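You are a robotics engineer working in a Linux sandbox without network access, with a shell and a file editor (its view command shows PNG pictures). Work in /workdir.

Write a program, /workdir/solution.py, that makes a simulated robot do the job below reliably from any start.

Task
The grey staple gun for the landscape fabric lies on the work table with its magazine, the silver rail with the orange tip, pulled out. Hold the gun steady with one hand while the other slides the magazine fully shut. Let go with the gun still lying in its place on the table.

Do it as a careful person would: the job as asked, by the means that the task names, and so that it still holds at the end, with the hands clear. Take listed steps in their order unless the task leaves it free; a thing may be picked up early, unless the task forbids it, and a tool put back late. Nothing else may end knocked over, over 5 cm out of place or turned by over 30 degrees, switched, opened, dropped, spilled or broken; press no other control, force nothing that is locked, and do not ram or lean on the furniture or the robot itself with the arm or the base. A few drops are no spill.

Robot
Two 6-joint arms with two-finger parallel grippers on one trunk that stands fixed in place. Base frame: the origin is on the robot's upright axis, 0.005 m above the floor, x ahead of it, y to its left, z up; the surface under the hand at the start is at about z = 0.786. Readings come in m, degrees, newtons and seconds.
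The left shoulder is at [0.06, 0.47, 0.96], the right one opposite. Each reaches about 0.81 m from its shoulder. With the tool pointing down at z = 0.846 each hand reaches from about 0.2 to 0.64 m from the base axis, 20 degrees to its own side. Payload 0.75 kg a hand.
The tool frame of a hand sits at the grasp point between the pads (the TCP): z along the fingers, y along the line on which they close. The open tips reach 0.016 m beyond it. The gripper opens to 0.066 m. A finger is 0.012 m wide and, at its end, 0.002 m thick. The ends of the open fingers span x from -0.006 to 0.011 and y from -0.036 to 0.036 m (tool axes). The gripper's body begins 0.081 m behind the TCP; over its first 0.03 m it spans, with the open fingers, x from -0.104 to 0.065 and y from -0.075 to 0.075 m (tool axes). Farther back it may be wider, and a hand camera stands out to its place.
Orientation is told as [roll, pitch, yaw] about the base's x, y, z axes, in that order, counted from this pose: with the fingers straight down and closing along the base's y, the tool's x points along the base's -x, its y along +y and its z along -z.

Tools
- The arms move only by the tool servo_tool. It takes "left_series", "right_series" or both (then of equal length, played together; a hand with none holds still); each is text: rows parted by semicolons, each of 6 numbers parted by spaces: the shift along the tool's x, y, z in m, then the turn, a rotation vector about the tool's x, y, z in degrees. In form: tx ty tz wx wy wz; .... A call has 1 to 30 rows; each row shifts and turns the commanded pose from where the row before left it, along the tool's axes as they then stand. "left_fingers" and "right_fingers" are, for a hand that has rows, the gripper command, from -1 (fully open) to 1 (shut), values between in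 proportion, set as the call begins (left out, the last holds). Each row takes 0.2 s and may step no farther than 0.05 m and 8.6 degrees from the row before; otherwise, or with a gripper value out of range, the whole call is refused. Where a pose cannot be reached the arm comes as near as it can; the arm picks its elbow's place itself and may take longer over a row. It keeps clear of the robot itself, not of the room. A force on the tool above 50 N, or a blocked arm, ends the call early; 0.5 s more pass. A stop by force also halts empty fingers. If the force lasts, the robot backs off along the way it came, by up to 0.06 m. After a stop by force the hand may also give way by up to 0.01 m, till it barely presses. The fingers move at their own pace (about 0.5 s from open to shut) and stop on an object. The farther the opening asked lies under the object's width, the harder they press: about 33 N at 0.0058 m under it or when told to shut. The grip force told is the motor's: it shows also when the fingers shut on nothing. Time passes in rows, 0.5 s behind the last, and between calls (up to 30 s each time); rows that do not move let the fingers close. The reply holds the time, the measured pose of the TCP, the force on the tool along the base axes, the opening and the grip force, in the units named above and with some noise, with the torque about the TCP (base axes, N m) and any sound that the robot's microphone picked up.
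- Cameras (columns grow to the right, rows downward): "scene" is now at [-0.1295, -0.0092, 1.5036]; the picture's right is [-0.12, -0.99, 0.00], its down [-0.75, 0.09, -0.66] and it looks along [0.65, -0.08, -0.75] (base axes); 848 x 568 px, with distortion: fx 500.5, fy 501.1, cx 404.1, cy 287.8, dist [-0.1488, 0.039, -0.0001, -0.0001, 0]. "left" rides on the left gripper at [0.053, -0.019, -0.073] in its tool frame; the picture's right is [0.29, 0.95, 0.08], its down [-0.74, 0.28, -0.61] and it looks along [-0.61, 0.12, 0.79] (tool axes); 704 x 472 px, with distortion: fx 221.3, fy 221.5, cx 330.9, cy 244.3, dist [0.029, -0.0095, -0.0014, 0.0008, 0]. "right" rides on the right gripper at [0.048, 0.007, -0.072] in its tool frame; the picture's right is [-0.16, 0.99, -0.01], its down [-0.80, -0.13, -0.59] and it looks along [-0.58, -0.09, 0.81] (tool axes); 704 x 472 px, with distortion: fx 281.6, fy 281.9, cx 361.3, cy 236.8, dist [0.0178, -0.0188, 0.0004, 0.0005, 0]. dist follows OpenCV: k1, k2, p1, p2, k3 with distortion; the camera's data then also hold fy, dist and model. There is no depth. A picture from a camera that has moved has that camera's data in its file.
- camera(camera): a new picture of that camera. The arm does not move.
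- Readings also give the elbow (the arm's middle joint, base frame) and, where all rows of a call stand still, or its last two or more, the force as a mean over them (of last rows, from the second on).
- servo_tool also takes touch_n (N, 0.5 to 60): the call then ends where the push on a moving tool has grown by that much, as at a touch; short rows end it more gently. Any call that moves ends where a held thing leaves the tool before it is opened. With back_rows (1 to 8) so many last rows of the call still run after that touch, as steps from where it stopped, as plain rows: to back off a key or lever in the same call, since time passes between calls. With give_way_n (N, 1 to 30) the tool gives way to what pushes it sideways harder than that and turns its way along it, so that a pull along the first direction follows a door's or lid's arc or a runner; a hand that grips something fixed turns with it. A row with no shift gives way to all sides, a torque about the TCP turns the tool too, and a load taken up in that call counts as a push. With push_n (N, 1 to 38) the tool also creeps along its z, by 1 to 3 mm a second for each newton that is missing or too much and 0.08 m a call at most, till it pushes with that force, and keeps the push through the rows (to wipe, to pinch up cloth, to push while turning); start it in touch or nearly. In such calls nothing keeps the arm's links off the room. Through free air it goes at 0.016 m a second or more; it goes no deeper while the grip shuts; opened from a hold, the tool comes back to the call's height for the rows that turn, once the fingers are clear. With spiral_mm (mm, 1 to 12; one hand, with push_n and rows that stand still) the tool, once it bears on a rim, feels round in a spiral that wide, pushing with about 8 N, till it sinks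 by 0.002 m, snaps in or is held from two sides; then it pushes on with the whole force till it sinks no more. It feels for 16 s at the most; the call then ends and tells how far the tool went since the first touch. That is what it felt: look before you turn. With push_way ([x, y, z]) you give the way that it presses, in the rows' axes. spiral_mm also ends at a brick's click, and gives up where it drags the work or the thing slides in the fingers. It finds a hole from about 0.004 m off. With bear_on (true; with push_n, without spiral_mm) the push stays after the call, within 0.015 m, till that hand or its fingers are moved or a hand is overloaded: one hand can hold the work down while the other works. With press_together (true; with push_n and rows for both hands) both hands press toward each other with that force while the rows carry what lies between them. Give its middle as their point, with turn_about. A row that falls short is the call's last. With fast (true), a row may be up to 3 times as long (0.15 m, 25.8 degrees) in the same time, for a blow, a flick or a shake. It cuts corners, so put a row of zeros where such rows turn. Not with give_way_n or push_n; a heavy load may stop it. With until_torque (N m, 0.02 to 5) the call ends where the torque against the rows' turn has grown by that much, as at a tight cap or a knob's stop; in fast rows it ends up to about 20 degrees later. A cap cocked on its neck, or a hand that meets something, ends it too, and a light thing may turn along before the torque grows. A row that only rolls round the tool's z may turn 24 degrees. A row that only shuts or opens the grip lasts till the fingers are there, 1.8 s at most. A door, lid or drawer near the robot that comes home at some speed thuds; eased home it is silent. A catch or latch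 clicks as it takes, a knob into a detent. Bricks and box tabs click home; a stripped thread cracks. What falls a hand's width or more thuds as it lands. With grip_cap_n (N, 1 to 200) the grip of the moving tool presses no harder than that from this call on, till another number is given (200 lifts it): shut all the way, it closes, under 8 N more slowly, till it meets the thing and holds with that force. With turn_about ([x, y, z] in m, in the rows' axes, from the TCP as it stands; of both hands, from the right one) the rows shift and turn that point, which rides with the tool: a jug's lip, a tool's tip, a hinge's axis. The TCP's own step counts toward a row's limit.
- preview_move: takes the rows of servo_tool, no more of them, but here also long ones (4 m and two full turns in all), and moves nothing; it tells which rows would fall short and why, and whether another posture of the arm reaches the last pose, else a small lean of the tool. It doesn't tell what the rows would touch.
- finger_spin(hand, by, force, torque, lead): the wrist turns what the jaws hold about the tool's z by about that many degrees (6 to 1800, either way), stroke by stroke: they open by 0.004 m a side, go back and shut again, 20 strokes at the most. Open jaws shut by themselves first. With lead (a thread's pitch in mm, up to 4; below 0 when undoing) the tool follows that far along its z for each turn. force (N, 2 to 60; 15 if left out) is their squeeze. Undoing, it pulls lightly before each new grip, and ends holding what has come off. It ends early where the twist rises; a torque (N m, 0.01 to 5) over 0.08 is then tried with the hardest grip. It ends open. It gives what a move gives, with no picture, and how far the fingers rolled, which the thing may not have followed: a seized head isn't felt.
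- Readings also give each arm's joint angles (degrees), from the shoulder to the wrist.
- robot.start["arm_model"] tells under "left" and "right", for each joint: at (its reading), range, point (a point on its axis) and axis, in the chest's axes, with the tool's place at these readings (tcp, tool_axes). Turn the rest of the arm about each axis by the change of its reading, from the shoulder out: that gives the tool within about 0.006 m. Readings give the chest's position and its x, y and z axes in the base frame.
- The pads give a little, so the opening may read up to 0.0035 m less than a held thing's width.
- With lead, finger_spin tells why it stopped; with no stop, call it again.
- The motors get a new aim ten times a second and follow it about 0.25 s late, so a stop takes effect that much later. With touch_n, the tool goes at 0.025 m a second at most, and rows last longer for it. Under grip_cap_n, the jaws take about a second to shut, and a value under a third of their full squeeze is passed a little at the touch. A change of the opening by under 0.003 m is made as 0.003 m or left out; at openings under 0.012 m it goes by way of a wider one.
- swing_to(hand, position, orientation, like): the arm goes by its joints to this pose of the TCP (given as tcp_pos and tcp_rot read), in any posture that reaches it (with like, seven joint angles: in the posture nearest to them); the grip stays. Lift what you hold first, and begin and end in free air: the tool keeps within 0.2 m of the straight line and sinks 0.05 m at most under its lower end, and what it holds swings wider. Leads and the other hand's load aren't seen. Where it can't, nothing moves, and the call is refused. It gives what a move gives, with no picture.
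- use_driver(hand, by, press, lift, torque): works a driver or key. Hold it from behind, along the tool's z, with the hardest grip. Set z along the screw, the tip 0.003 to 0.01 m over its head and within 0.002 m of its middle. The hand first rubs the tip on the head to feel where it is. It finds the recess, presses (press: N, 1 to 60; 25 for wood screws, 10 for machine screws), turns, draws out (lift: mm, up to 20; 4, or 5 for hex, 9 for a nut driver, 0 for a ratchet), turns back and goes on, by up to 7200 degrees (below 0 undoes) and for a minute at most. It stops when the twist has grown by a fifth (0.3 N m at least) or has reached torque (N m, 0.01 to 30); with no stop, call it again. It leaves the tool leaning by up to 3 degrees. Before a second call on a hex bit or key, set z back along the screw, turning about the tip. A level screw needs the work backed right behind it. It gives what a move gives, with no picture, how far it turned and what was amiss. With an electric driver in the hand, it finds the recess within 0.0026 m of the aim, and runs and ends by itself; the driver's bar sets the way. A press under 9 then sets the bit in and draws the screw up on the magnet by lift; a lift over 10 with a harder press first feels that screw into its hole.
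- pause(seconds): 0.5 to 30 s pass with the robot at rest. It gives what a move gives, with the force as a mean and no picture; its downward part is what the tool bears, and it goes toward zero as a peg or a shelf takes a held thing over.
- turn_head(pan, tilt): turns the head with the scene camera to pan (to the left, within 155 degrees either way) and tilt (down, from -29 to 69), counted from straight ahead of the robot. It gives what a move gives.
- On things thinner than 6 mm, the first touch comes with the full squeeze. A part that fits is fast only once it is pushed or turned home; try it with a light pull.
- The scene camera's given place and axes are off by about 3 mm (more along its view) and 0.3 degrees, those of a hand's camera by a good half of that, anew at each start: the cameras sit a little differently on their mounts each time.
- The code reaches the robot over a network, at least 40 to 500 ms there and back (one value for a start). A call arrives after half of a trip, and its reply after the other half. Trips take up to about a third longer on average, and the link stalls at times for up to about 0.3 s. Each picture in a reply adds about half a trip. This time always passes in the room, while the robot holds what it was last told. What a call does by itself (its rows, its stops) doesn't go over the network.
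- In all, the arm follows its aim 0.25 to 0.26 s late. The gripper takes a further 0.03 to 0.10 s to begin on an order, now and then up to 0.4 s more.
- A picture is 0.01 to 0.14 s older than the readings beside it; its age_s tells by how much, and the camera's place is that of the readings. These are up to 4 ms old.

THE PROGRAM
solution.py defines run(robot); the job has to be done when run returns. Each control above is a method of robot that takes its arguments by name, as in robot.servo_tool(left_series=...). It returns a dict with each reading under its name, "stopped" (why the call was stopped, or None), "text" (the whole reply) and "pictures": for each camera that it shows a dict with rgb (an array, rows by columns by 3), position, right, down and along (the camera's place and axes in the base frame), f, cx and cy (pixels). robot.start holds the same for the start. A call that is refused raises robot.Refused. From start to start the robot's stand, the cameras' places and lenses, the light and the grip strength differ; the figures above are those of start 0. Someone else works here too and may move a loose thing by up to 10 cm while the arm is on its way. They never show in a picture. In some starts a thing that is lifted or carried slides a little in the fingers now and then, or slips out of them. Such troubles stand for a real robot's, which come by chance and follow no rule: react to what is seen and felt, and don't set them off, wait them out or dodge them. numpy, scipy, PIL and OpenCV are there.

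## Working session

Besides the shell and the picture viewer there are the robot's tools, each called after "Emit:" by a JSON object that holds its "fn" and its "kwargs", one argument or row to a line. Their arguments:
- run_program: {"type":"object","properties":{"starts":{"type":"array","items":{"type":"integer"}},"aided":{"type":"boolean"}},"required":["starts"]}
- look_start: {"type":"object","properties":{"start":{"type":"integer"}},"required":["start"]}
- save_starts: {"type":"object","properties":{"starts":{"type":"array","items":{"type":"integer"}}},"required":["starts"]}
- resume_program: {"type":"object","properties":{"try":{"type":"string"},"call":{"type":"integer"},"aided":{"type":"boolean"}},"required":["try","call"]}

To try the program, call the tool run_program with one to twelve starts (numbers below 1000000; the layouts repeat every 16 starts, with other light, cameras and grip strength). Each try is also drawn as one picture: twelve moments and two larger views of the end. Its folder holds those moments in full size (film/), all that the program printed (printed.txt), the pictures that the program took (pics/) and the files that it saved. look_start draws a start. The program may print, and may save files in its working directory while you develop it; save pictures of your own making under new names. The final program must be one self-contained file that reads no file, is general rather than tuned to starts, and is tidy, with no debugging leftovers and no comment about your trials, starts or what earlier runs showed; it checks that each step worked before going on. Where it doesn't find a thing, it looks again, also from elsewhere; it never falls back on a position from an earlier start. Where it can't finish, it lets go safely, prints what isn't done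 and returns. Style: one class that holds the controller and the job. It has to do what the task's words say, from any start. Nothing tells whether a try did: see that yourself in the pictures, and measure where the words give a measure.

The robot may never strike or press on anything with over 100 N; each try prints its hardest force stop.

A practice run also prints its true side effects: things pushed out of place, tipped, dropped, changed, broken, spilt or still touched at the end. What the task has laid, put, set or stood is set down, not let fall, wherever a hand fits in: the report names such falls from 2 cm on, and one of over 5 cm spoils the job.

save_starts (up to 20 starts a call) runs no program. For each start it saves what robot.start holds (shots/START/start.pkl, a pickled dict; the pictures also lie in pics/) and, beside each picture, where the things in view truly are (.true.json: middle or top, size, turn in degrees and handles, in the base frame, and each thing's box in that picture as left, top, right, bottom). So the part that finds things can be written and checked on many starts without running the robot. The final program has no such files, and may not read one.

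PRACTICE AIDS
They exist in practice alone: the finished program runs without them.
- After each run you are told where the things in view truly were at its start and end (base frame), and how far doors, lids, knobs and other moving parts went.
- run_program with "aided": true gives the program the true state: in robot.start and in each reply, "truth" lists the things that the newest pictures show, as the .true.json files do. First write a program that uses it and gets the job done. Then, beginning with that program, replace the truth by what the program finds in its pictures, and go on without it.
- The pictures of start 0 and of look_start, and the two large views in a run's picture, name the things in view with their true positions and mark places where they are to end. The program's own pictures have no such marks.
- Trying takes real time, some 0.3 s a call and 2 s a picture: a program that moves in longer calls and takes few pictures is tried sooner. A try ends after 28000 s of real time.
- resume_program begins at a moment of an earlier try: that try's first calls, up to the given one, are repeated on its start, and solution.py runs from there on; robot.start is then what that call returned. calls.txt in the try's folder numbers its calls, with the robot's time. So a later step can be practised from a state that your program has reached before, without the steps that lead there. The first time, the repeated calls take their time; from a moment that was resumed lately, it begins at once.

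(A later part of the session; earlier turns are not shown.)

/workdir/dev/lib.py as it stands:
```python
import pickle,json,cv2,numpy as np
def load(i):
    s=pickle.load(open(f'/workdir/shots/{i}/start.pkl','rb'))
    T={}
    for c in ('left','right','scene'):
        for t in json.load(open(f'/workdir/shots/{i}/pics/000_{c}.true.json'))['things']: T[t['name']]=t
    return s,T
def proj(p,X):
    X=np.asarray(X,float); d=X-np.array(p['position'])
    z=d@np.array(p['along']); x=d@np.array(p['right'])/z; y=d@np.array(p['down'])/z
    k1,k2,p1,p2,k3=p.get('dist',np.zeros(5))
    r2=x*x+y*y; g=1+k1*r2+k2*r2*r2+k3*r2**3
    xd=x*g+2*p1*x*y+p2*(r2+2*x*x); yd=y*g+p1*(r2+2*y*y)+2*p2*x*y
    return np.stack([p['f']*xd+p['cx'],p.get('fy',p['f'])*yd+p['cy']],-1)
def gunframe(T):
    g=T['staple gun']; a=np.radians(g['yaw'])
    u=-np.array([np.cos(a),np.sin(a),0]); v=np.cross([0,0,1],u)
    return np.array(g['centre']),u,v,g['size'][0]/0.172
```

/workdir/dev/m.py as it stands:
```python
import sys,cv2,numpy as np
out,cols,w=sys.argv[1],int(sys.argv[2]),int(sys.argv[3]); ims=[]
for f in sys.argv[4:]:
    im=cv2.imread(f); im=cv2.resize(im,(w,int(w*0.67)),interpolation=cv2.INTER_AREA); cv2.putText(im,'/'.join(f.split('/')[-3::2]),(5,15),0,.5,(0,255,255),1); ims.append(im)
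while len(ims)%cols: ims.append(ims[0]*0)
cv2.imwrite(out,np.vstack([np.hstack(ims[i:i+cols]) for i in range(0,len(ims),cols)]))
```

```bash
cd /workdir && cp solution.py dev/aided.py && cat > solution.py <<'E'
"""Hold the staple gun with one hand and slide its magazine shut with the other.

A shape model of the gun is fitted to the edges in every picture. One Kalman
filter holds the gun's pose, its size, the magazine's travel and how far each
camera is from where it is read, so each hand is steered by what it sees.

Gun frame: origin on the table under the casing's middle, x the way the
magazine pulls out, y toward the sole, z up. Model lengths are in millimetres.
"""
import cv2
import numpy as np
from scipy.ndimage import map_coordinates
from scipy.spatial.transform import Rotation

MM = 0.001
UP = np.array([0.0, 0.0, 1.0])
HANDS = ("left", "right")

# Mixes of log red, green and blue that rise from a part toward its surroundings.
GREY, DARK, ORANGE = range(3)
COLOUR_MIXES = np.array([[1.3, 0, -1], [0.33, 0.33, 0.33], [-1.2, 1.2, 0]], np.float32)

# Parts: outline (anticlockwise; the hand hole clockwise), bottom, top, colour.
CASING = ([(-86, 68), (-86, -48), (-83, -58), (-77, -65), (-68, -68), (-53, -68), (-46, -64),
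           (-42, -58), (-35, -42), (-21, -26), (-2, -17), (78, -11), (83, -8), (85, -2),
           (85, 68.5)], 1.5, 28, GREY)
HOLE = ([(-30, 20), (-27, 31), (-17, 39), (52, 39), (62, 33), (65, 22), (62, 10), (52, 2),
         (-13, -1), (-26, 6)], 1.5, 28, GREY)
LEVER = ([(-41, -58), (82, -107), (85, -103), (84, -96), (80, -93), (0, -59), (-36, -44)],
         5, 24, DARK)
LABEL = ([(-23, 46.5), (68.5, 46.5), (68.5, 61.5), (-23, 61.5)], 29, 29, DARK)
TIP = ([(88, 46), (98, 46), (98, 68), (88, 68)], 4, 25, ORANGE)
CATCH = ([(90, 39), (98, 39), (98, 46), (90, 46)], 8, 21, ORANGE)
RAIL = [(85, 48), (175, 48), (175, 67), (85, 67)]
FULL_TRAVEL = 101.5
BAR_WIDTH = 30
HOLD_POINT = np.array([15.0, 49.0, 28.0])
PUSH_POINT = np.array([98.5, 57.0, 17.0])

# Layout of the filter's state; a camera's error is a shift and a rotation vector.
PLACE, YAW, SIZE, TRAVEL = slice(0, 3), 3, 4, 5
ERROR = {"left": slice(6, 12), "right": slice(12, 18), "scene": slice(18, 24)}
STATES = 24
USUAL_TABLE = 0.79

# Tool frame, in metres: sections (x from, x to, thickness, z) through a finger.
FINGER = [(-0.007, 0.012, 0.004, 0.017), (-0.020, 0.024, 0.020, -0.024),
          (-0.020, 0.029, 0.034, -0.036), (-0.020, 0.031, 0.036, -0.066)]
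FINGERTIP = np.array([0.011, 0.0, 0.016])


class StapleGunJob:
    def __init__(self, robot):
        self.robot = robot
        self.reading = robot.start
        self.aim = {hand: self.read_pose(hand) for hand in HANDS}
        self.home = dict(self.aim)
        self.mounts = {}
        for hand, (position, axes) in self.aim.items():
            picture = robot.start["pictures"][hand]
            lens = self.lens_axes(picture)
            self.mounts[hand] = lens @ (position - picture["position"]), lens @ axes
        self.edges = self.sample_edges()
        self.state = self.cov = None

    def read_pose(self, hand):
        turn = Rotation.from_euler("xyz", self.reading[hand + "_tcp_rot"], degrees=True)
        return np.array(self.reading[hand + "_tcp_pos"]), turn.as_matrix() @ np.diag([-1, 1, -1])

    # ---------------------------------------------------------------- geometry

    @staticmethod
    def turn(vector):
        return Rotation.from_rotvec(vector).as_matrix()

    @staticmethod
    def lens_axes(picture):
        return np.array([picture["right"], picture["down"], picture["along"]])

    @staticmethod
    def to_pixels(view, points):
        """Pixels of points given in the camera's axes."""
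        depth = np.maximum(points[..., 2], 0.004)
        x, y = points[..., 0] / depth, points[..., 1] / depth
        k1, k2, p1, p2, k3 = view.get("dist", np.zeros(5))
        corner = np.hypot(*view["rgb"].shape[:2]) / 2 / view["f"]
        r2 = np.minimum(x * x + y * y, 1.2 * corner ** 2)
        gain = 1 + r2 * (k1 + r2 * (k2 + r2 * k3)) + 2 * (p1 * y + p2 * x)
        return np.stack([view["f"] * (x * gain + p2 * r2) + view["cx"],
                         view.get("fy", view["f"]) * (y * gain + p1 * r2) + view["cy"]], -1)

    def on_gun(self, points, sliding=False, state=None):
        """Base-frame places of model points; sliding ones ride on the magazine."""
        state = self.state if state is None else state
        points = points + np.multiply.outer(sliding, [state[TRAVEL], 0, 0])
        return state[PLACE] + state[SIZE] * MM * points @ self.turn(state[YAW] * UP).T

    def project(self, view, state, points, sliding):
        error = state[ERROR[view["name"]]]
        offsets = self.on_gun(points, sliding, state) - view["pivot"] - error[:3]
        offsets = offsets @ self.turn(error[3:]) + view["pivot"] - view["position"]
        return self.to_pixels(view, offsets @ self.lens_axes(view).T)

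    @staticmethod
    def sample_edges():
        """Points along the parts' rims; rim is +1 on top, -1 below and 0 for a print."""
        rows = []
        for outline, bottom, top, colour in (CASING, HOLE, LEVER, LABEL, TIP, CATCH):
            corners = np.array(outline, float)
            rims = [(top, 0)] if top == bottom else [(top, 1), (bottom, -1)]
            for a, b in zip(corners, np.roll(corners, -1, 0)):
                length = np.linalg.norm(b - a)
                count = max(1, round(length / (2 if colour == ORANGE else 4)))
                for share in (np.arange(count) + 0.5) / count:
                    for height, rim in rims:
                        rows.append([*(a + share * (b - a)), height, *(b - a) / length, 0, rim, colour])
        rows = np.array(rows)
        return rows[:, :3], rows[:, 3:6], rows[:, 6], rows[:, 7].astype(int)

    # ------------------------------------------------------------------ vision

    def make_view(self, name, picture):
        """A picture with its colour maps and a mask of what the fingers leave free."""
        view = dict(picture, name=name, pivot=np.array(picture["position"]))
        smooth = cv2.GaussianBlur(picture["rgb"].astype(np.float32), (0, 0), 0.8)
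        view["maps"] = np.log(smooth + 15) @ COLOUR_MIXES.T
        free = np.ones(smooth.shape[:2], np.uint8)
        if name in HANDS:
            tcp, axes = self.mounts[name]
            view["pivot"] += tcp @ self.lens_axes(picture)
            half = self.reading[name + "_opening"] / 2
            for side in (-1, 1):
                rings = np.array([[(x, side * (half + y), z) for x in (x0, x1) for y in (-MM, thick)]
                                  for x0, x1, thick, z in FINGER])
                pixels = self.to_pixels(view, rings @ axes.T + tcp).astype(np.int32)
                for pair in zip(pixels, pixels[1:]):
                    cv2.fillConvexPoly(free, cv2.convexHull(np.vstack(pair)), 0)
        view["free"] = cv2.erode(free, np.ones((7, 7)), borderValue=0) > 0
        return view

    @staticmethod
    def pick(image, pixels, *channel):
        columns = np.clip(np.rint(pixels[..., 0]), 0, image.shape[1] - 1).astype(int)
        rows = np.clip(np.rint(pixels[..., 1]), 0, image.shape[0] - 1).astype(int)
        return image[(rows, columns, *channel)]

    def silhouette(self, view, state, *bodies):
        """Mask of bodies, each a part followed by the holes through it."""
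        mask = np.zeros(view["free"].shape, np.uint8)
        for body in bodies:
            rims = [[np.rint(self.project(view, state, np.insert(np.array(outline, float), 2, z, 1),
                                          colour == ORANGE)).astype(np.int32) for z in (bottom, top)]
                    for outline, bottom, top, colour in body]
            for face in zip(*rims):
                cv2.fillPoly(mask, face, 1)
            for low, high in rims:
                for wall in np.stack([low, high, np.roll(high, 1, 0), np.roll(low, 1, 0)], 1):
                    cv2.fillPoly(mask, [wall], 1)
        return mask > 0

    def expected_edges(self, view, state):
        """Pixel, outward normal, colour and Jacobian of each edge point that should show."""
        points, tangents, rims, colours = self.edges
        sliding = colours == ORANGE
        pixels = self.project(view, state, points, sliding)
        along = self.project(view, state, points + tangents, sliding) - pixels
        normals = along[:, ::-1] * [-1, 1] / (np.linalg.norm(along, axis=1, keepdims=True) + 1e-9)
        walls = np.cross(tangents, UP) @ self.turn(state[YAW] * UP).T
        facing = np.sum(walls * (view["position"] - self.on_gun(points, sliding, state)), 1)
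        gun = self.silhouette(view, state, [CASING, HOLE], [LEVER])
        tip = self.silhouette(view, state, [TIP], [CATCH])
        outside = pixels + 2.5 * normals
        hidden = self.pick(tip, outside) | (self.pick(gun, outside) & ~sliding) | (rims * facing > 0)
        shows = ((rims == 0) | ~hidden) & self.pick(view["free"], pixels)
        points, sliding, pixels = points[shows], sliding[shows], pixels[shows]
        jacobian = np.stack([(self.project(view, state + step, points, sliding) - pixels) / 1e-5
                             for step in 1e-5 * np.eye(STATES)], -1)
        return pixels, normals[shows], colours[shows], jacobian

    def search(self, view, state, cov):
        """The likeliest state among draws from the prior, narrowed down in rounds."""
        random = np.random.default_rng(0)
        root = np.linalg.cholesky(cov)
        best = np.zeros((1, STATES))
        for spread, reach in ((1.2, 8), (0.5, 5), (0.25, 3), (0.12, 2)):
            pixels, normals, colours, jacobian = self.expected_edges(view, state + root @ best[0])
            draws = best[random.integers(len(best), size=800)]
            draws = np.vstack([best, draws + spread * random.standard_normal(draws.shape)])
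            moved = pixels + np.tensordot(draws - best[0], jacobian @ root, (1, 2))
            contrast = (self.pick(view["maps"], moved + reach * normals, colours)
                        - self.pick(view["maps"], moved - reach * normals, colours))
            scores = np.sum(np.tanh(contrast / 0.3) * self.pick(view["free"], moved), 1)
            best = draws[np.argsort(0.1 * np.sum(draws ** 2, 1) - scores)[:12]]
        return state + root @ best[0]

    @staticmethod
    def find_edges(view, pixels, normals, colours, reach):
        """Offset along its normal to the best edge near each point, and whether there is one."""
        offsets = np.arange(-reach - 1.5, reach + 1.6, 0.25)
        lines = pixels[:, None] + offsets[:, None] * normals[:, None]
        channel = np.broadcast_to(colours[:, None], lines.shape[:2])
        profiles = map_coordinates(view["maps"], [lines[..., 1], lines[..., 0], channel],
                                   order=1, mode="nearest")
        rises, offsets = profiles[:, 12:] - profiles[:, :-12], offsets[6:-6]
        best = np.argmax(rises * (1 - 0.2 * (offsets / reach) ** 2), 1)
        return offsets[best], (rises[np.arange(len(best)), best] > 0.1) & (abs(offsets[best]) < reach)

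    def fit(self, view, prior, cov):
        """Kalman update from one picture: state, covariance, shares of gun and tip edges met."""
        state = self.search(view, prior, cov)
        information = np.linalg.inv(cov)
        for reach in (8, 6, 4, 4, 4):
            pixels, normals, colours, jacobian = self.expected_edges(view, state)
            if len(pixels) < 20:
                return prior, cov, 0.0, 0.0
            offsets, found = self.find_edges(view, pixels, normals, colours, reach)
            slopes = np.einsum("ni,nij->nj", normals, jacobian)
            noise = np.hypot(0.6, 0.5 * MM * np.linalg.norm(slopes[:, PLACE], axis=1))
            step = np.zeros(STATES)
            for _ in range(4):
                misfit = (offsets - slopes @ step) / noise
                weighted = slopes.T * found / (6 * noise ** 2 * (1 + (misfit / 1.5) ** 2))
                hessian = information + weighted @ slopes
                step = np.linalg.solve(hessian, weighted @ offsets + information @ (prior - state))
            state = state + step
        met = found & (abs(misfit) < 2.5)
        gun, tip = (met[part].sum() / max(part.sum(), 10)
                    for part in (colours != ORANGE, colours == ORANGE))
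        return state, np.linalg.inv(hessian), gun, tip

    def candidates(self, view):
        """Rough gun states, from matching its plan to the scene picture laid flat."""
        cell, half = 0.005, 46
        level = USUAL_TABLE + 15 * MM
        xs, ys = np.arange(-0.1, 1.0, cell), np.arange(-0.8, 0.8, cell)
        plane = np.stack([*np.meshgrid(xs, ys), np.full((len(ys), len(xs)), level)], -1)
        pixels = self.to_pixels(view, (plane - view["position"]) @ self.lens_axes(view).T)
        flat = self.pick(view["maps"], pixels, GREY) + 0.3 * self.pick(view["maps"], pixels, DARK)
        height = view["position"][2]
        found = []
        for size in (0.9, 0.95, 1.0, 1.05, 1.1, 1.15):
            zoom = (height - level) / (height - level * size)
            for yaw in np.radians(np.arange(0, 360, 8)):
                to_cells = self.turn(yaw * UP)[:2, :2].T * zoom * size * MM / cell
                plan = np.zeros((2 * half + 1, 2 * half + 1), np.float32)
                for outline, fill in ((CASING[0], 1), (LEVER[0], 1), (RAIL, 0.7), (HOLE[0], 0.5)):
                    cv2.fillPoly(plan, [np.rint(outline @ to_cells + half).astype(np.int32)], fill)
                kernel = cv2.GaussianBlur(plan, (0, 0), 4) - cv2.GaussianBlur(plan, (0, 0), 1)
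                scores = cv2.filter2D(flat, -1, kernel / abs(kernel).sum())
                _, score, _, (column, row) = cv2.minMaxLoc(scores)
                state = np.zeros(STATES)
                state[PLACE] = view["position"] + (plane[row, column] - view["position"]) / zoom
                state[2:6] = USUAL_TABLE * size, yaw, size, FULL_TRAVEL
                found.append((score, state))
        return [state for _, state in sorted(found, key=lambda entry: -entry[0])[:6]]

    def scan_travel(self, view, state):
        """The travel that puts the magazine's tip on the most orange spot of its line."""
        travels = np.arange(0, 1.15 * FULL_TRAVEL)
        middles = np.append(np.mean(TIP[0], 0), 20) + np.outer(travels, [1, 0, 0])
        shades = self.pick(view["maps"], self.project(view, state, middles, False), ORANGE)
        return travels[np.argmin(cv2.blur(shades, (1, 7)))]

    def detect(self, view):
        """Find the gun anywhere in a scene picture and start the filter afresh."""
        hand = [0.004] * 3 + [0.05] * 3
        cov = np.diag(np.square([0.006, 0.006, 0.002, 0.06, 0.03, 4] + hand + hand
                                + [0.003] * 3 + [0.005] * 3))
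        fits = []
        for state in self.candidates(view):
            depth = np.zeros(STATES)
            depth[PLACE], depth[SIZE] = state[PLACE] - view["position"], state[SIZE]
            prior_cov = cov + 0.025 ** 2 * np.outer(depth, depth)
            state = self.fit(view, state, prior_cov)[0]
            state += depth * (USUAL_TABLE * state[SIZE] - state[2]) / (depth[2] - USUAL_TABLE * depth[SIZE])
            state[TRAVEL] = self.scan_travel(view, state)
            fits.append(self.fit(view, state, prior_cov))
            if min(fits[-1][2:]) > 0.75:
                break
        state, cov, gun, tip = max(fits, key=lambda result: result[2])
        self.quality = gun, tip
        if gun < 0.6 or tip < 0.4:
            return False
        self.state, self.cov = state, cov
        return True
E
cat > dev/t_scene.py <<'E'
import sys,time,glob,os; sys.path[:0]=['dev','.']
from lib import *
import solution as S
np.set_printoptions(precision=1,suppress=True,linewidth=200)
class Rb: pass
def truth(T):
    g=T['staple gun'];k=g['size'][0]/.172; m=T.get('staple magazine',{})
    return np.array([*g['centre'][:2],g['foot_top_z'][0],np.radians(g['yaw']-180),k,m.get('now',np.nan)/k*1000])
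def err(x,T):
    d=x[:6]-truth(T); d[3]=(d[3]+np.pi)%(2*np.pi)-np.pi
    return d*[1000,1000,1000,57.3,100,1]
def draw(j,v,x,z=1):
    im=v['rgb'][...,::-1].copy(); im[~v['free'],0]=120; im=cv2.resize(im,None,fx=z,fy=z,interpolation=cv2.INTER_CUBIC)
    p,n,c,J=j.expected_edges(v,x)
    for a,b in zip(p,c): cv2.circle(im,tuple(np.rint((a+.5)*z-.5).astype(int).tolist()),1,[(0,255,0),(255,255,0),(255,0,0)][b],-1)
    return im
if __name__=='__main__':
  for i in [int(a) for a in sys.argv[1:]] or sorted(int(os.path.basename(d)) for d in glob.glob('shots/*')):
    s,T=load(i); r=Rb(); r.start=s; j=S.StapleGunJob(r); t=time.time()
    v=j.make_view('scene',s['pictures']['scene']); ok=j.detect(v)
    print(i,ok,'%.2f %.2f'%j.quality,'%.1fs'%(time.time()-t),err(j.state,T) if ok else '',end=' ')
    if ok:
        v=j.make_view('left',s['pictures']['left']); x,P,a,b=j.fit(v,j.state,j.cov)
        print('| left %.2f %.2f'%(a,b),err(x,T),x[6:9]*1000,np.degrees(x[9:12]),end='')
        cv2.imwrite(f'dev/f{i}.png',draw(j,v,x))
    print()
E
python3 dev/t_scene.py; python3 dev/m.py dev/a.png 3 560 dev/f{0,1,2,3,4,5}.png
```

```text
0 False 0.46 0.23 1.4s  
1 False 0.95 0.19 1.3s  
2 True 0.94 0.98 1.0s [-2.4 -2.   0.5 -0.8 -0.7 -0.2] | left 0.91 0.90 [-15.7  -4.6  16.5  -0.7  -3.   -0.1] [2.6 0.9 2.1] [ 2.7  2.3 -2.3]
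3 True 0.93 0.95 0.8s [-1.6  6.7 -6.5 -0.   0.4 -0.4] | left 0.88 0.90 [-9.9  1.2  4.  -0.  -1.1 -0.5] [0.2 3.1 0.9] [ 2.1  1.8 -0.9]
4 True 0.93 1.00 1.0s [-1.2 -2.8  0.1 -0.7  0.2 -0.9] | left 0.97 0.90 [ 0.8 -1.9 -3.  -0.7  0.6 -0.7] [ 0.1 -0.4  0.2] [-0.8  2.1  0.1]
5 True 0.90 0.95 0.8s [-0.8  0.8 -7.  -0.   0.2  0.2] | left 0.92 0.00 [-1.4 -0.4 -6.1 -0.   0.   0.2] [-0.3  1.1  0.1] [ 1.4 -0.1 -1.7]
6 False 0.50 0.00 1.3s  
7 True 0.93 1.00 0.7s [ 2.1 -0.5 -4.5 -1.1  0.7 -1.1] | left 0.91 0.81 [-6.3 -2.5  0.3 -1.  -0.4 -1. ] [4.  0.8 4.2] [1.8 3.6 0.4]
8 True 0.93 1.00 1.1s [-4.6  0.4 -0.3 -0.6 -0.7 -1.8] | left 0.92 0.00 [  3.1   3.6 -11.6  -0.7   0.7  -1.7] [ 0.7 -1.7  1.3] [-1.4  1.7  2.5]
9 True 0.93 1.00 1.1s [ 2.5  1.5 -6.9 -0.2  0.3 -0.6] | left 0.85 0.00 [-6.7  0.1  3.7 -0.1 -1.3 -0.5] [1.1 0.8 0.4] [ 5.4 -0.7 -2.7]
10 False 0.51 0.00 1.3s  
11 True 0.94 1.00 0.8s [-1.5 -2.8  3.3 -0.2 -0.8  0.1] | left 0.96 0.00 [ 3.1 -0.8 -4.8 -0.1  0.3  0.1] [ 1.  -0.7  1.7] [ 0.1  2.6 -0.5]
12 True 0.91 1.00 1.0s [ 6.2 -1.6 -6.8 -0.3  0.5  0.5] | left 0.91 0.95 [-2.2  0.8  1.6 -0.2 -0.9  0.8] [ 2.1 -3.6  0.7] [ 1.2 -2.4 -0.1]
13 False 0.47 0.00 1.3s  
14 True 0.92 1.00 0.8s [ 4.8  3.6 -1.2 -0.2  0.9 -0.2] | left 0.85 0.00 [ 8.1  3.  -8.5 -0.2  1.8  0. ] [1.6 1.5 3.5] [-0.3  4.3  2. ]
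15 True 0.93 1.00 1.1s [ 2.2  0.5  3.  -0.6  0.  -1.7] | left 0.90 0.88 [-12.4  -1.4  15.5  -0.4  -2.3  -1.1] [ 3.7 -0.6  3.7] [ 1.8  1.3 -2.4]
16 True 0.92 1.00 1.1s [-2.2  1.3 -2.3  0.2 -0.7  0.4] | left 0.89 0.90 [-0.8  5.6 -3.9  0.2 -0.5  0.6] [ 0.  -4.6 -0.2] [-0.6 -2.   0.8]
17 False 0.95 0.34 1.4s  
18 True 0.93 0.95 1.3s [-4.3 -0.2  2.6 -0.8 -0.5  0.2] | left 0.94 0.00 [-18.8  -2.7  18.7  -0.6  -3.    0.4] [ 3.7 -0.1  2.5] [ 2.3  5.7 -3. ]
19 True 0.95 0.98 0.8s [ 4.4  1.  -4.3 -0.3  0.7 -1.1] | left 0.92 0.83 [-8.7 -2.9  8.7 -0.2 -1.5 -0.8] [2.6 0.9 3. ] [ 1.6  2.8 -0.5][ WARN:0@0.006] global loadsave.cpp:275 findDecoder imread_('dev/f0.png'): can't open/read file: check file path/integrity
Traceback (most recent call last):
  File "/workdir/dev/m.py", line 4, in <module>
    im=cv2.imread(f); im=cv2.resize(im,(w,int(w*0.67)),interpolation=cv2.INTER_AREA); cv2.putText(im,'/'.join(f.split('/')[-3::2]),(5,15),0,.5,(0,255,255),1); ims.append(im)
                         ~~~~~~~~~~^^^^^^^^^^^^^^^^^^^^^^^^^^^^^^^^^^^^^^^^^^^^^^^^^
cv2.error: OpenCV(4.12.0) /io/opencv/modules/imgproc/src/resize.cpp:4208: error: (-215:Assertion failed) !ssize.empty() in function 'resize'
```

View /workdir/dev/a.png

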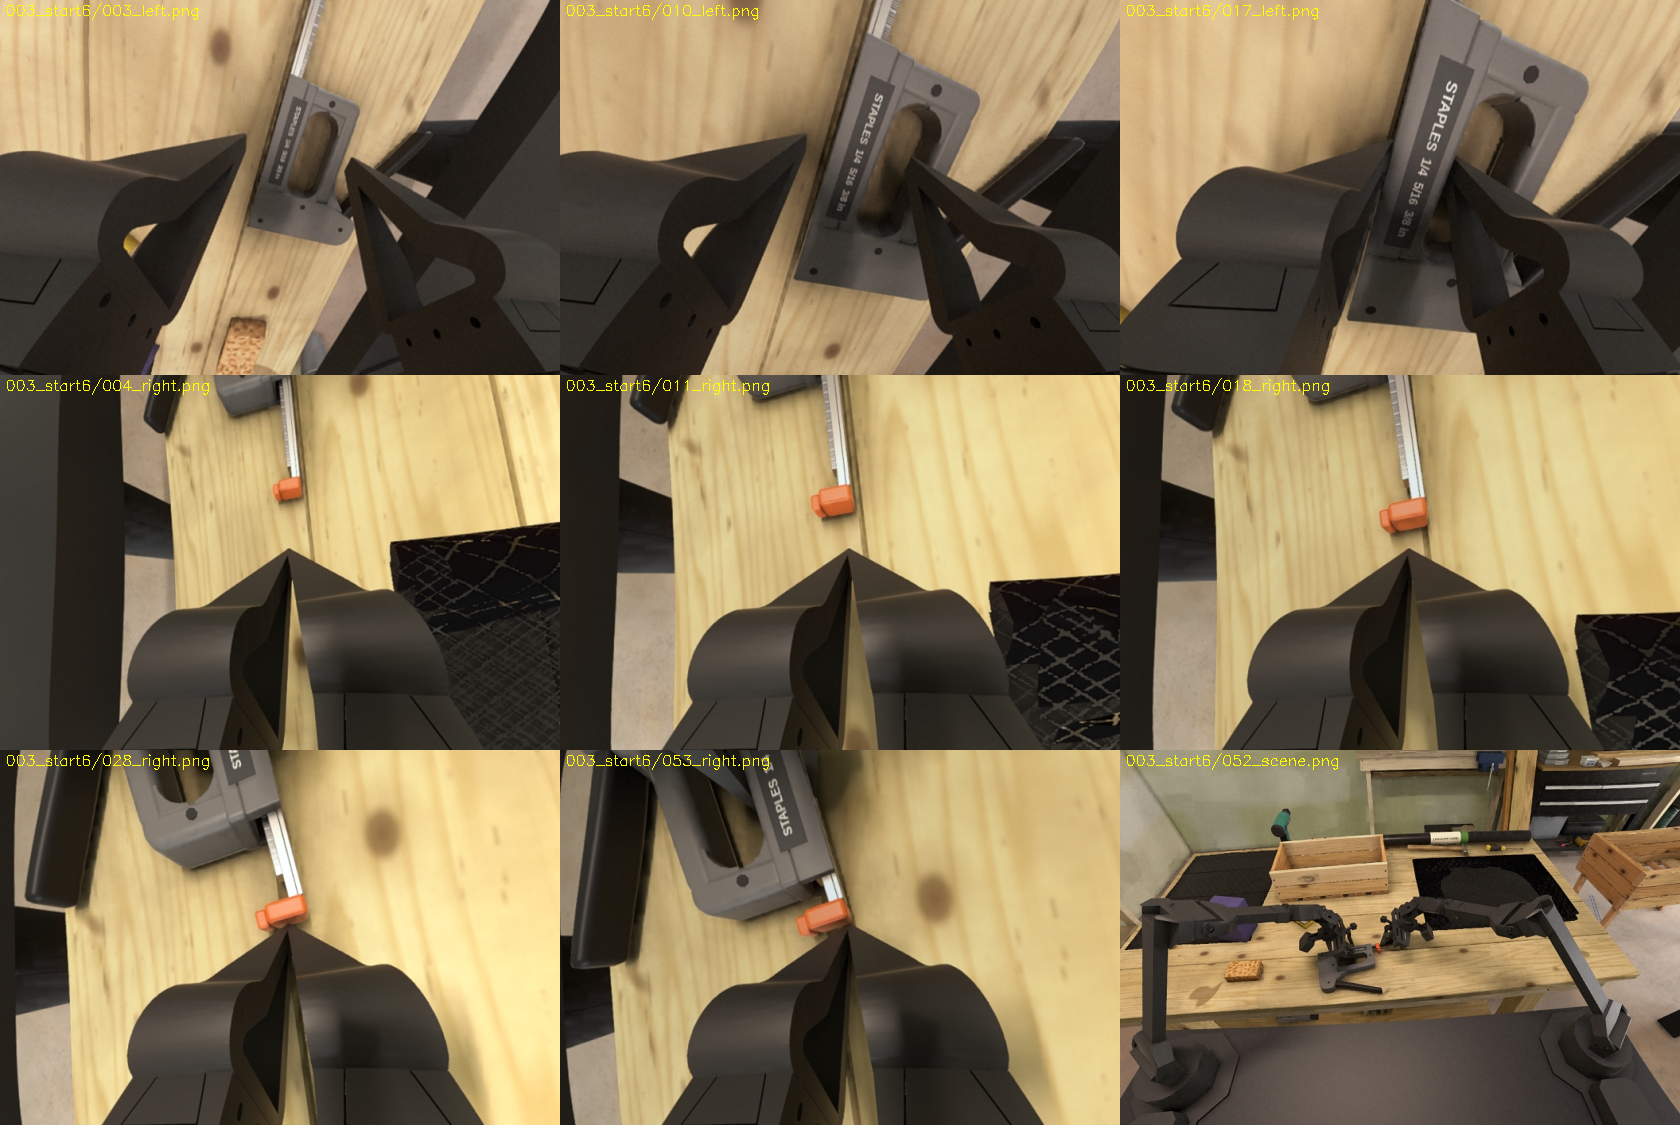

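```bash
cd /workdir && python3 - <<'E'
s=open('solution.py').read()
s=s.replace('''        flat = self.pick(view["maps"], pixels, GREY) + 0.3 * self.pick(view["maps"], pixels, DARK)
''','''        flat = self.pick(view["maps"], pixels, GREY) + 0.3 * self.pick(view["maps"], pixels, DARK)
        slopes = np.array(np.gradient(cv2.GaussianBlur(flat, (0, 0), 1)))
        slopes *= self.pick(view["free"], pixels) / np.hypot(0.08, np.hypot(*slopes))
        troughs = np.gradient(slopes[0], axis=0) + np.gradient(slopes[1], axis=1)
''')
s=s.replace('''                kernel = cv2.GaussianBlur(plan, (0, 0), 4) - cv2.GaussianBlur(plan, (0, 0), 1)
                scores = cv2.filter2D(flat, -1, kernel / abs(kernel).sum())
''','''                scores = cv2.filter2D(troughs, -1, plan / (zoom * size))
''')
open('solution.py','w').write(s)
E
python3 dev/t_scene.py | cut -c1-70
cat > dev/t_log.py <<'E'
import sys; sys.path[:0]=['dev','.']
from t_scene import *
def views(d):
    L=pickle.load(open(d+'/log.pkl','rb')); r=Rb(); r.start=L[0]; j=S.StapleGunJob(r); T={}
    for n,e in enumerate(L):
        if 'left_tcp_pos' in e: j.reading=e
        if e.get('pictures'): T.update({t['name']:t for t in e['truth']})
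        for c,p in e.get('pictures',{}).items(): yield j,n,c,p,dict(T)
if __name__=='__main__':
  for d in sys.argv[1:]:
    E=np.zeros(24); print(d)
    for j,n,c,p,T in views(d):
        if c=='scene' or (20<n<60 and n%8>1): continue
        x=np.zeros(24); x[:6]=truth(T); h=[.01]*3+[.05]*3
        P=np.diag(np.square([.0003,.0003,.0003,.004,.002,3]+h+h+h))
        v=j.make_view(c,p); t=time.time(); x,P,a,b=j.fit(v,x,P); e=x[S.ERROR[c]]
        print(n,c[0],'%.2f %.2f %.1fs'%(a,b,time.time()-t),e[:3]*1000,np.degrees(e[3:]),'trav %.1f'%err(x,T)[5],np.sqrt(np.diag(P))[S.ERROR[c]][:3]*1000)
        cv2.imwrite(f'dev/g{n}{c[0]}.png',draw(j,v,x))
E
python3 dev/t_log.py runs/004_start0 runs/004_start6; ls dev/g*
```

```text
0 True 0.90 1.00 0.7s [ 3.2 -6.3 -1.7  0.2 -0.7  0. ] | left 0.83 0.97
1 False 0.95 0.19 1.2s  
2 True 0.93 1.00 0.7s [-4.6 -4.3 -0.2 -0.8 -0.8 -0.2] | left 0.91 0.86
3 True 0.93 0.95 0.7s [-1.6  6.7 -6.5 -0.   0.4 -0.4] | left 0.88 0.90
4 True 0.93 1.00 0.7s [-1.2 -2.8  0.1 -0.7  0.2 -0.9] | left 0.97 0.90
5 True 0.90 0.95 0.7s [-0.8  0.8 -7.  -0.   0.2  0.2] | left 0.92 0.00
6 True 0.94 1.00 0.7s [-4.3 -3.5  2.6 -0.6 -0.4 -1.1] | left 0.92 0.30
7 True 0.93 1.00 0.7s [ 2.1 -0.5 -4.5 -1.1  0.7 -1.1] | left 0.91 0.81
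8 True 0.93 1.00 0.7s [-4.8 -1.9 -0.2 -0.6 -0.7 -1.7] | left 0.93 0.00
9 True 0.93 1.00 0.7s [ 2.5  1.5 -6.9 -0.2  0.3 -0.6] | left 0.85 0.00
10 True 0.94 1.00 0.7s [ 1.1  3.6 -2.4 -0.7 -0.1 -1.4] | left 0.94 0.9
11 True 0.94 1.00 0.7s [-1.5 -2.8  3.3 -0.2 -0.8  0.1] | left 0.96 0.0
12 True 0.91 1.00 0.7s [ 4.4 -1.6 -7.6 -0.3  0.4  0.5] | left 0.91 0.9
13 True 0.94 1.00 0.7s [ 0.3  3.8 -4.1 -1.1 -0.5 -0.4] | left 0.89 0.9
14 True 0.92 1.00 0.7s [ 4.8  2.  -1.3 -0.2  0.9 -0.1] | left 0.85 0.0
15 True 0.93 1.00 0.7s [ 2.2  0.5  3.  -0.6  0.  -1.7] | left 0.90 0.8
16 True 0.92 1.00 0.7s [-2.2  1.3 -2.3  0.2 -0.7  0.4] | left 0.89 0.9
17 False 0.95 0.34 1.2s  
18 True 0.93 0.95 0.7s [-6.4 -0.3  1.9 -0.7 -0.5  0.1] | left 0.94 0.0
19 True 0.95 0.98 0.7s [ 4.4  1.  -4.3 -0.3  0.7 -1.1] | left 0.92 0.8
runs/004_start0
0 r 0.75 1.00 0.0s [-4.2 -2.2 -7. ] [ 1.7  1.3 -2.5] trav -0.7 [6.1 5.4 5.4]
0 l 0.83 0.97 0.0s [ -2.6 -12.5   3. ] [-0.2 -1.7  0.8] trav -0.7 [1.9 1.9 1.3]
3 l 0.83 0.00 0.0s [  0.9 -10.4   2.3] [-0.8 -0.6  0.2] trav 0.0 [1.2 1.7 1.2]
4 r 0.00 0.93 0.0s [ 0.7  1.2 -5.2] [ 2.2  0.4 -0.6] trav 0.1 [4.9 5.2 4. ]
7 l 0.91 0.00 0.0s [ -1.5 -10.7   2.7] [-0.9 -0.4  0.1] trav 0.0 [0.6 0.8 0.9]
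8 r 0.00 0.93 0.0s [ 2.7 -0.4 -0.8] [ 2.5  0.3 -0.3] trav -0.0 [2.5 3.6 2.5]
10 l 0.90 0.00 0.0s [ -3.1 -10.7   3. ] [-1.2  0.2 -0.2] trav 0.0 [0.4 0.5 0.7]
14 l 0.90 0.00 0.0s [ -2.  -10.4   3.2] [-1.1  0.3 -0.4] trav 0.0 [0.4 0.6 0.8]
15 r 0.20 0.95 0.0s [ 3.1 -1.   0.9] [ 2.8  0.4 -0.7] trav 0.1 [1.3 3.1 2.4]
17 r 0.40 1.00 0.0s [ 4.  -2.   4.3] [2.3 2.3 0.2] trav -0.6 [1.5 3.3 3.9]
19 r 0.92 1.00 0.0s [ 3.7 -1.8  3.8] [ 2.4  2.4 -0.7] trav -1.3 [1.2 3.  3.1]
25 r 0.77 0.95 0.0s [ 3.4 -1.8  2.7] [ 1.3  4.  -2.2] trav -1.2 [1.2 2.3 3.6]
33 r 0.78 0.91 0.0s [ 4.2 -3.8  5.1] [ 0.7  3.6 -2.8] trav -0.9 [1.1 1.6 2.2]
41 r 0.83 0.91 0.0s [ 4.7 -1.9 -0.1] [ 1.6  4.6 -0.8] trav -1.6 [0.9 1.2 1.7]
49 r 0.81 0.86 0.0s [ 5.  -3.4  1. ] [ 1.4  4.6 -1. ] trav -1.4 [0.9 1.1 1.5]
57 r 0.79 0.83 0.0s [ 4.2 -5.1  2.1] [ 1.5  3.7 -2.8] trav -0.9 [0.8 1.  1.4]
61 l 0.92 0.68 0.0s [-1.8 -9.8  3.2] [-1.4 -0.1 -0.3] trav 0.3 [0.4 0.5 0.7]
64 r 0.00 0.00 0.0s [0. 0. 0.] [0. 0. 0.] trav 0.0 [10. 10. 10.]
68 l 0.90 0.85 0.0s [  3.  -12.1   1. ] [ 0.7 -0.1  0.4] trav -1.0 [1.  1.3 1.1]
69 r 0.00 0.00 0.0s [0. 0. 0.] [0. 0. 0.] trav 0.0 [10. 10. 10.]
runs/004_start6
0 r 0.92 0.88 0.0s [ 6.9 -6.3  1.7] [-0.   4.3  1.5] trav -0.5 [3.3 1.8 1.8]
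0 l 0.93 0.40 0.1s [ 3.3 -7.4 10.2] [-1.7  1.   6.8] trav -0.0 [3.6 4.8 2.8]
3 l 0.79 0.00 0.0s [ 1.2 -3.1  3.3] [-3.1  2.   6.4] trav 0.0 [1.4 1.7 1.2]
4 r 0.81 0.97 0.0s [ 5.7  1.9 -8.8] [4.1 2.7 1.1] trav 0.3 [1.9 4.  3.7]
7 l 0.82 0.00 0.0s [-0.1 -2.8  3.8] [-3.5  1.9  6.7] trav 0.0 [0.6 0.8 0.8]
8 r 0.84 0.93 0.0s [ 4.4  1.2 -2.3] [ 3.3  3.2 -0.3] trav -0.2 [1.3 3.3 2.5]
10 l 0.76 0.00 0.0s [ 0.2 -8.3 -3.9] [2.1 1.6 7.7] trav 0.0 [0.4 0.7 1. ]
14 l 0.75 0.00 0.0s [-0.7 -3.6  2.9] [-3.5  2.1  5.1] trav 0.0 [0.4 0.6 0.7]
15 r 0.84 0.97 0.0s [ 3.2 -0.2 -0.5] [ 3.   3.  -0.6] trav -0.6 [1.2 3.  2.3]
17 r 0.85 1.00 0.0s [ 4.  -0.7  2.3] [2.7 2.3 0.7] trav -1.3 [1.2 2.9 2.7]
19 r 0.90 1.00 0.0s [ 3.  -0.5 -0.8] [ 3.1  3.2 -0.5] trav -1.1 [1.3 2.8 2.7]
25 r 0.84 1.00 0.0s [ 3.8 -3.6  1.1] [ 3.4  2.8 -1.4] trav 0.1 [1.1 1.3 1.4]
33 r 0.72 1.00 0.0s [ 5.2 -5.7  8.5] [ 1.6 -0.1 -1. ] trav -0.1 [0.9 1.  1.4]
41 r 0.74 0.95 0.0s [ 6.4 -2.9  1.1] [ 3.2  3.4 -0.3] trav 0.2 [0.9 0.9 1.3]
49 r 0.73 0.90 0.0s [ 5.2 -3.8  0.6] [ 2.8  3.9 -0.4] trav -1.0 [0.8 0.8 1.3]
57 r 0.56 0.32 0.0s [19.3 -8.6 22.6] [ 2.5 -0.3 -1.1] trav -1.7 [1.1 1.2 2. ]
61 r 0.70 0.94 0.0s [ 5.5 -4.   0.4] [ 2.3  3.7 -0.3] trav -1.9 [0.8 0.9 1.3]
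63 r 0.65 0.95 0.0s [ 5.4 -4.3 -1.1] [ 2.4  4.3 -0.5] trav -0.1 [0.9 1.  1.4]
65 l 0.74 0.79 0.0s [-1.9 -1.2  1.7] [-3.9  2.8  5.3] trav 3.7 [0.4 0.8 0.8]
68 r 0.92 0.66 0.0s [ 3.3  2.5 -4.6] [1.7 4.3 1.3] trav 0.4 [1.8 2.1 1.6]
72 l 0.86 0.70 0.0s [ 0.7 -4.5  2.6] [-2.6  1.6  5.6] trav -0.0 [1.  1.2 1.1]
73 r 0.84 0.54 0.0s [  5.8 -18.9   5.2] [ 4.1  1.9 -1.2] trav -1.1 [1.8 1.8 2.2]
dev/g0l.png
dev/g0r.png
dev/g10l.png
dev/g14l.png
dev/g15r.png
dev/g17r.png
dev/g19r.png
dev/g25r.png
dev/g33r.png
dev/g3l.png
dev/g41r.png
dev/g49r.png
dev/g4r.png
dev/g57r.png
dev/g61l.png
dev/g61r.png
dev/g63r.png
dev/g64r.png
dev/g65l.png
dev/g68l.png
dev/g68r.png
dev/g69r.png
dev/g72l.png
dev/g73r.png
dev/g7l.png
dev/g8r.png
```

```bash
cd /workdir && python3 dev/m.py dev/a.png 2 704 dev/g{7l,10l,15r,41r}.png
```

```text
(no output)
```

View /workdir/dev/a.png

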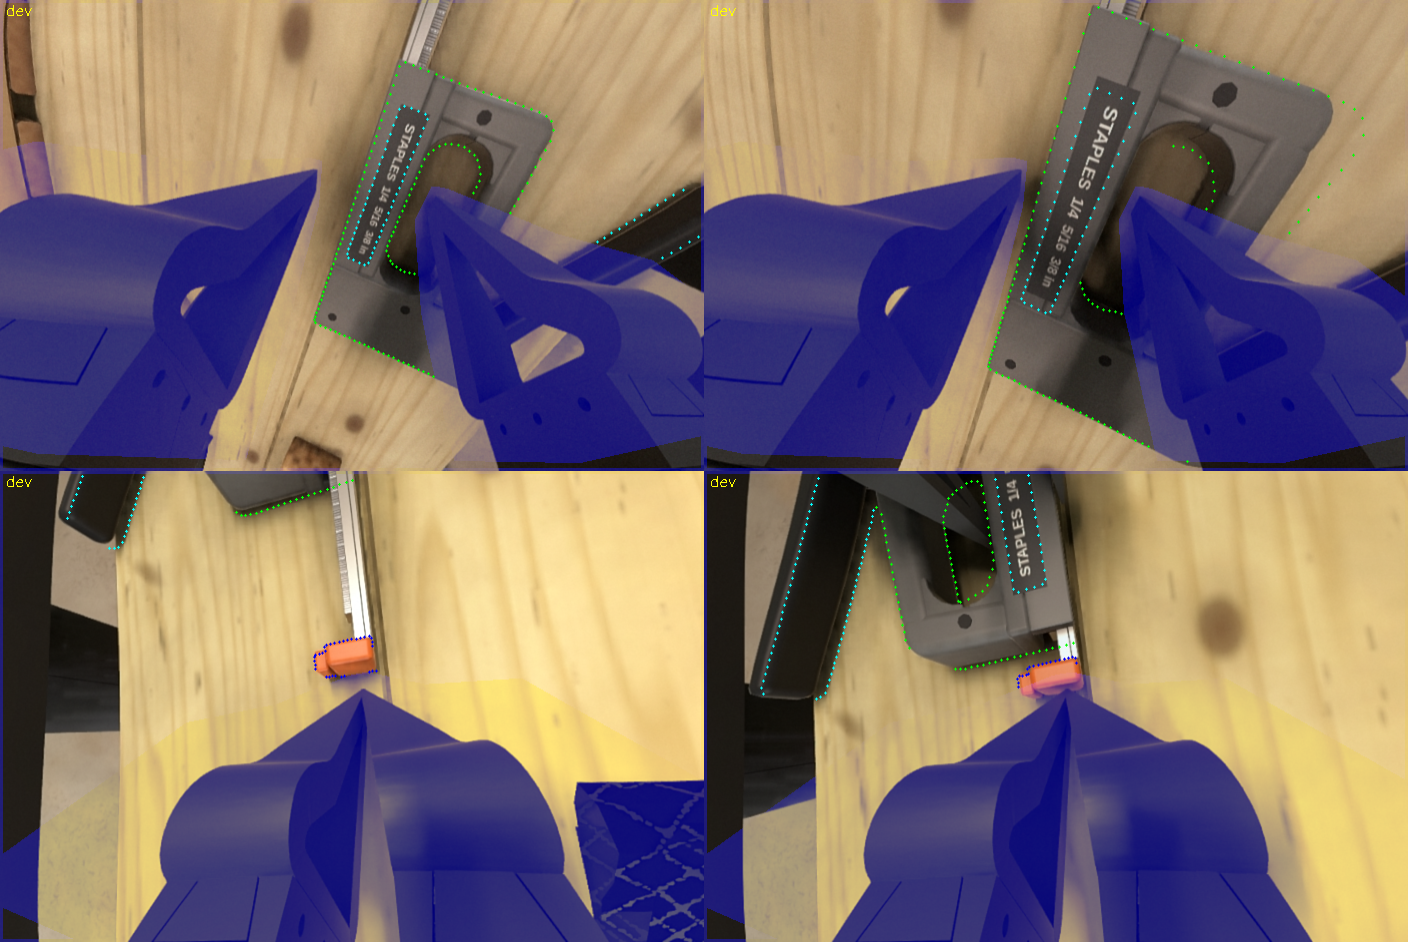

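```bash
cd /workdir && python3 - <<'E'
s=open('solution.py').read()
s=s.replace('''TIP = (''','''SCREWS = [([(x + 2.9 * np.cos(a), y + 2.9 * np.sin(a)) for a in np.arange(8) * np.pi / 4], z, z, DARK)
          for x, y, z in ((-73, 57, 29.5), (-42.5, 12.5, 29.5), (-60, -47.5, 29.5), (75, 22.5, 29.5))]
TIP = (''',1)
s=s.replace("(CASING, HOLE, LEVER, LABEL, TIP, CATCH)","(CASING, HOLE, LEVER, LABEL, TIP, CATCH, *SCREWS)")
s=s.replace('''FINGER = [(-0.007, 0.012, 0.004, 0.017), (-0.020, 0.024, 0.020, -0.024),
          (-0.020, 0.029, 0.034, -0.036), (-0.020, 0.031, 0.036, -0.066)]''','''FINGER = [(-0.007, 0.011, 0.002, 0.016), (-0.020, 0.021, 0.016, -0.024),
          (-0.020, 0.026, 0.032, -0.036), (-0.020, 0.030, 0.036, -0.066)]''')
open('solution.py','w').write(s)
E
cat > dev/ba.py <<'E'
import sys; sys.path[:0]=['dev','.']
from t_log import *
V=[]
def add(j,c,p,T):
    if 'staple magazine' not in T: return
    v=j.make_view(c,p); v['maps']=v['maps'].astype(np.float32); x=np.zeros(24); x[:6]=truth(T); V.append([j,v,x,None])
for i in range(20):
    s,T=load(i); r=Rb(); r.start=s; j=S.StapleGunJob(r)
    for c in('scene','left','right'): add(j,c,s['pictures'][c],T)
for d in ('002_start1','003_start0','003_start6','004_start0','004_start6','004_start11'):
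    for j,n,c,p,T in views('runs/'+d):
        if n>0 and c!='scene' and not(20<n<60 and n%6>1): add(j,c,p,T)
h=[.007]*3+[.05]*3
P0=np.diag(np.square([.0003,.0003,.0003,.005,.002,.3]+h+h+[.003]*3+[.005]*3))
names=['CASING','HOLE','LEVER','LABEL','TIP','CATCH']
def pack():
    p=[]
    for n in names: o,b,t,c=getattr(S,n); p+=list(np.ravel(o))+[b,t]
    for o,b,t,c in S.SCREWS: p+=[*np.mean(o,0),t]
    return np.array(p+[2.9],float)
def unpack(p):
    i=0
    for n in names:
        o,b,t,c=getattr(S,n); k=2*len(o); setattr(S,n,(p[i:i+k].reshape(-1,2).copy(),p[i+k+(n=='LABEL')],p[i+k+1],c)); i+=k+2
    S.SCREWS=[([(x+p[-1]*np.cos(a),y+p[-1]*np.sin(a)) for a in np.arange(8)*np.pi/4],z,z,1) for x,y,z in p[i:i+12].reshape(4,3)]
p0=pack(); p=p0+np.random.default_rng(0).normal(size=len(p0))*.01
for it in range(5):
    unpack(p); E=S.StapleGunJob.sample_edges(); D=[]
    for e in np.eye(len(p)):
        unpack(p+1e-6*e); D.append((S.StapleGunJob.sample_edges()[0]-E[0])/1e-6)
    D=np.stack(D,-1); unpack(p); H=np.eye(len(p))/0.5**2; g=H@(p0-p); Q=[]
    for w in V:
        j,v,x0,_=w; j.edges=E; x,P,a,b=j.fit(v,x0,P0)
        if a<.65: continue
        Q.append((a,b))
        px,nr,co,J=j.expected_edges(v,x); sl=E[3]==2; allpx=j.project(v,x,E[0],sl)
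        idx=np.array([np.argmin(np.abs(allpx-q).sum(1)) for q in px])
        off,found=j.find_edges(v,px,nr,co,6 if v['name']!='scene' else 3)
        Jp=np.stack([(j.project(v,x,E[0][idx]+.01*e,sl[idx])-px)/.01 for e in np.eye(3)],-1)
        A=np.einsum('ni,nij->nj',nr,J); B=np.einsum('ni,nij,njk->nk',nr,Jp,D[idx])
        noise=np.hypot(.5,.0004*np.linalg.norm(A[:,:3],axis=1)); W=found/(3*noise**2*(1+(off/noise/2)**2))
        I=np.linalg.inv(P0); Haa=I+A.T*W@A; Hab=A.T*W@B; ga=A.T*W@off+I@(x0-x)
        K=np.linalg.solve(Haa,Hab); H+=B.T*W@B-Hab.T@K; g+=B.T*W@off-K.T@ga
    p=p+np.linalg.solve(H,g); print(it,len(Q),len(V),np.mean(Q,0).round(3).tolist())
unpack(p)
for n in names: o,b,t,c=getattr(S,n); print(n,[tuple(q) for q in o.round(1).tolist()],round(b,1),round(t,1))
print(p[-13:].round(1))
E
python3 dev/ba.py
```

```text
Traceback (most recent call last):
  File "/workdir/dev/ba.py", line 11, in <module>
    for j,n,c,p,T in views('runs/'+d):
                     ~~~~~^^^^^^^^^^^
  File "/workdir/dev/t_log.py", line 4, in views
    L=pickle.load(open(d+'/log.pkl','rb')); r=Rb(); r.start=L[0]; j=S.StapleGunJob(r); T={}
                                                                    ~~~~~~~~~~~~~~^^^
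  File "/workdir/solution.py", line 62, in __init__
    picture = robot.start["pictures"][hand]
              ~~~~~~~~~~~~~~~~~~~~~~~^^^^^^
KeyError: 'left'
```

```bash
cd /workdir && python3 - <<'E'
import pickle
L=pickle.load(open('runs/002_start1/log.pkl','rb')); s=pickle.load(open('shots/1/start.pkl','rb')); s['truth']=L[1]['truth']
import os; os.makedirs('dev/r2',exist_ok=True); pickle.dump([s]+L,open('dev/r2/log.pkl','wb'))
E
sed -i "s/'002_start1'/'..\/dev\/r2'/" dev/ba.py; python3 dev/ba.py
```

```text
0 138 157 [0.864, 0.661]
1 141 157 [0.907, 0.699]
2 140 157 [0.912, 0.699]
3 140 157 [0.91, 0.699]
4 141 157 [0.911, 0.705]
CASING [(-86.7, 68.9), (-86.3, -48.3), (-83.6, -57.9), (-76.7, -64.4), (-68.0, -67.0), (-53.0, -67.0), (-46.3, -63.8), (-42.0, -58.0), (-35.1, -42.0), (-20.5, -26.2), (-2.2, -17.2), (77.5, -11.8), (83.2, -7.6), (84.6, -2.1), (86.1, 69.6)] 3.2 27.0
HOLE [(-30.3, 19.8), (-28.2, 32.1), (-17.7, 38.6), (53.9, 38.4), (62.5, 33.9), (66.7, 22.1), (62.2, 9.4), (52.5, 4.3), (-13.6, 1.1), (-26.9, 5.4)] 3.3 26.8
LEVER [(-40.0, -55.5), (82.7, -106.9), (86.1, -103.3), (84.2, -95.5), (79.4, -94.1), (0.2, -58.5), (-35.9, -43.8)] 3.1 23.0
LABEL [(-23.0, 45.2), (68.7, 45.1), (68.8, 60.4), (-22.9, 60.5)] 29.3 29.3
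TIP [(86.6, 47.1), (97.6, 42.3), (97.6, 68.1), (87.3, 68.0)] 3.7 25.3
CATCH [(88.5, 39.4), (98.4, 39.4), (98.6, 46.0), (88.0, 45.8)] 8.0 22.5
[-73.1  55.9  29.  -42.1  11.3  29.3 -59.7 -48.3  28.8  75.   20.9  29.6   3.3]
```

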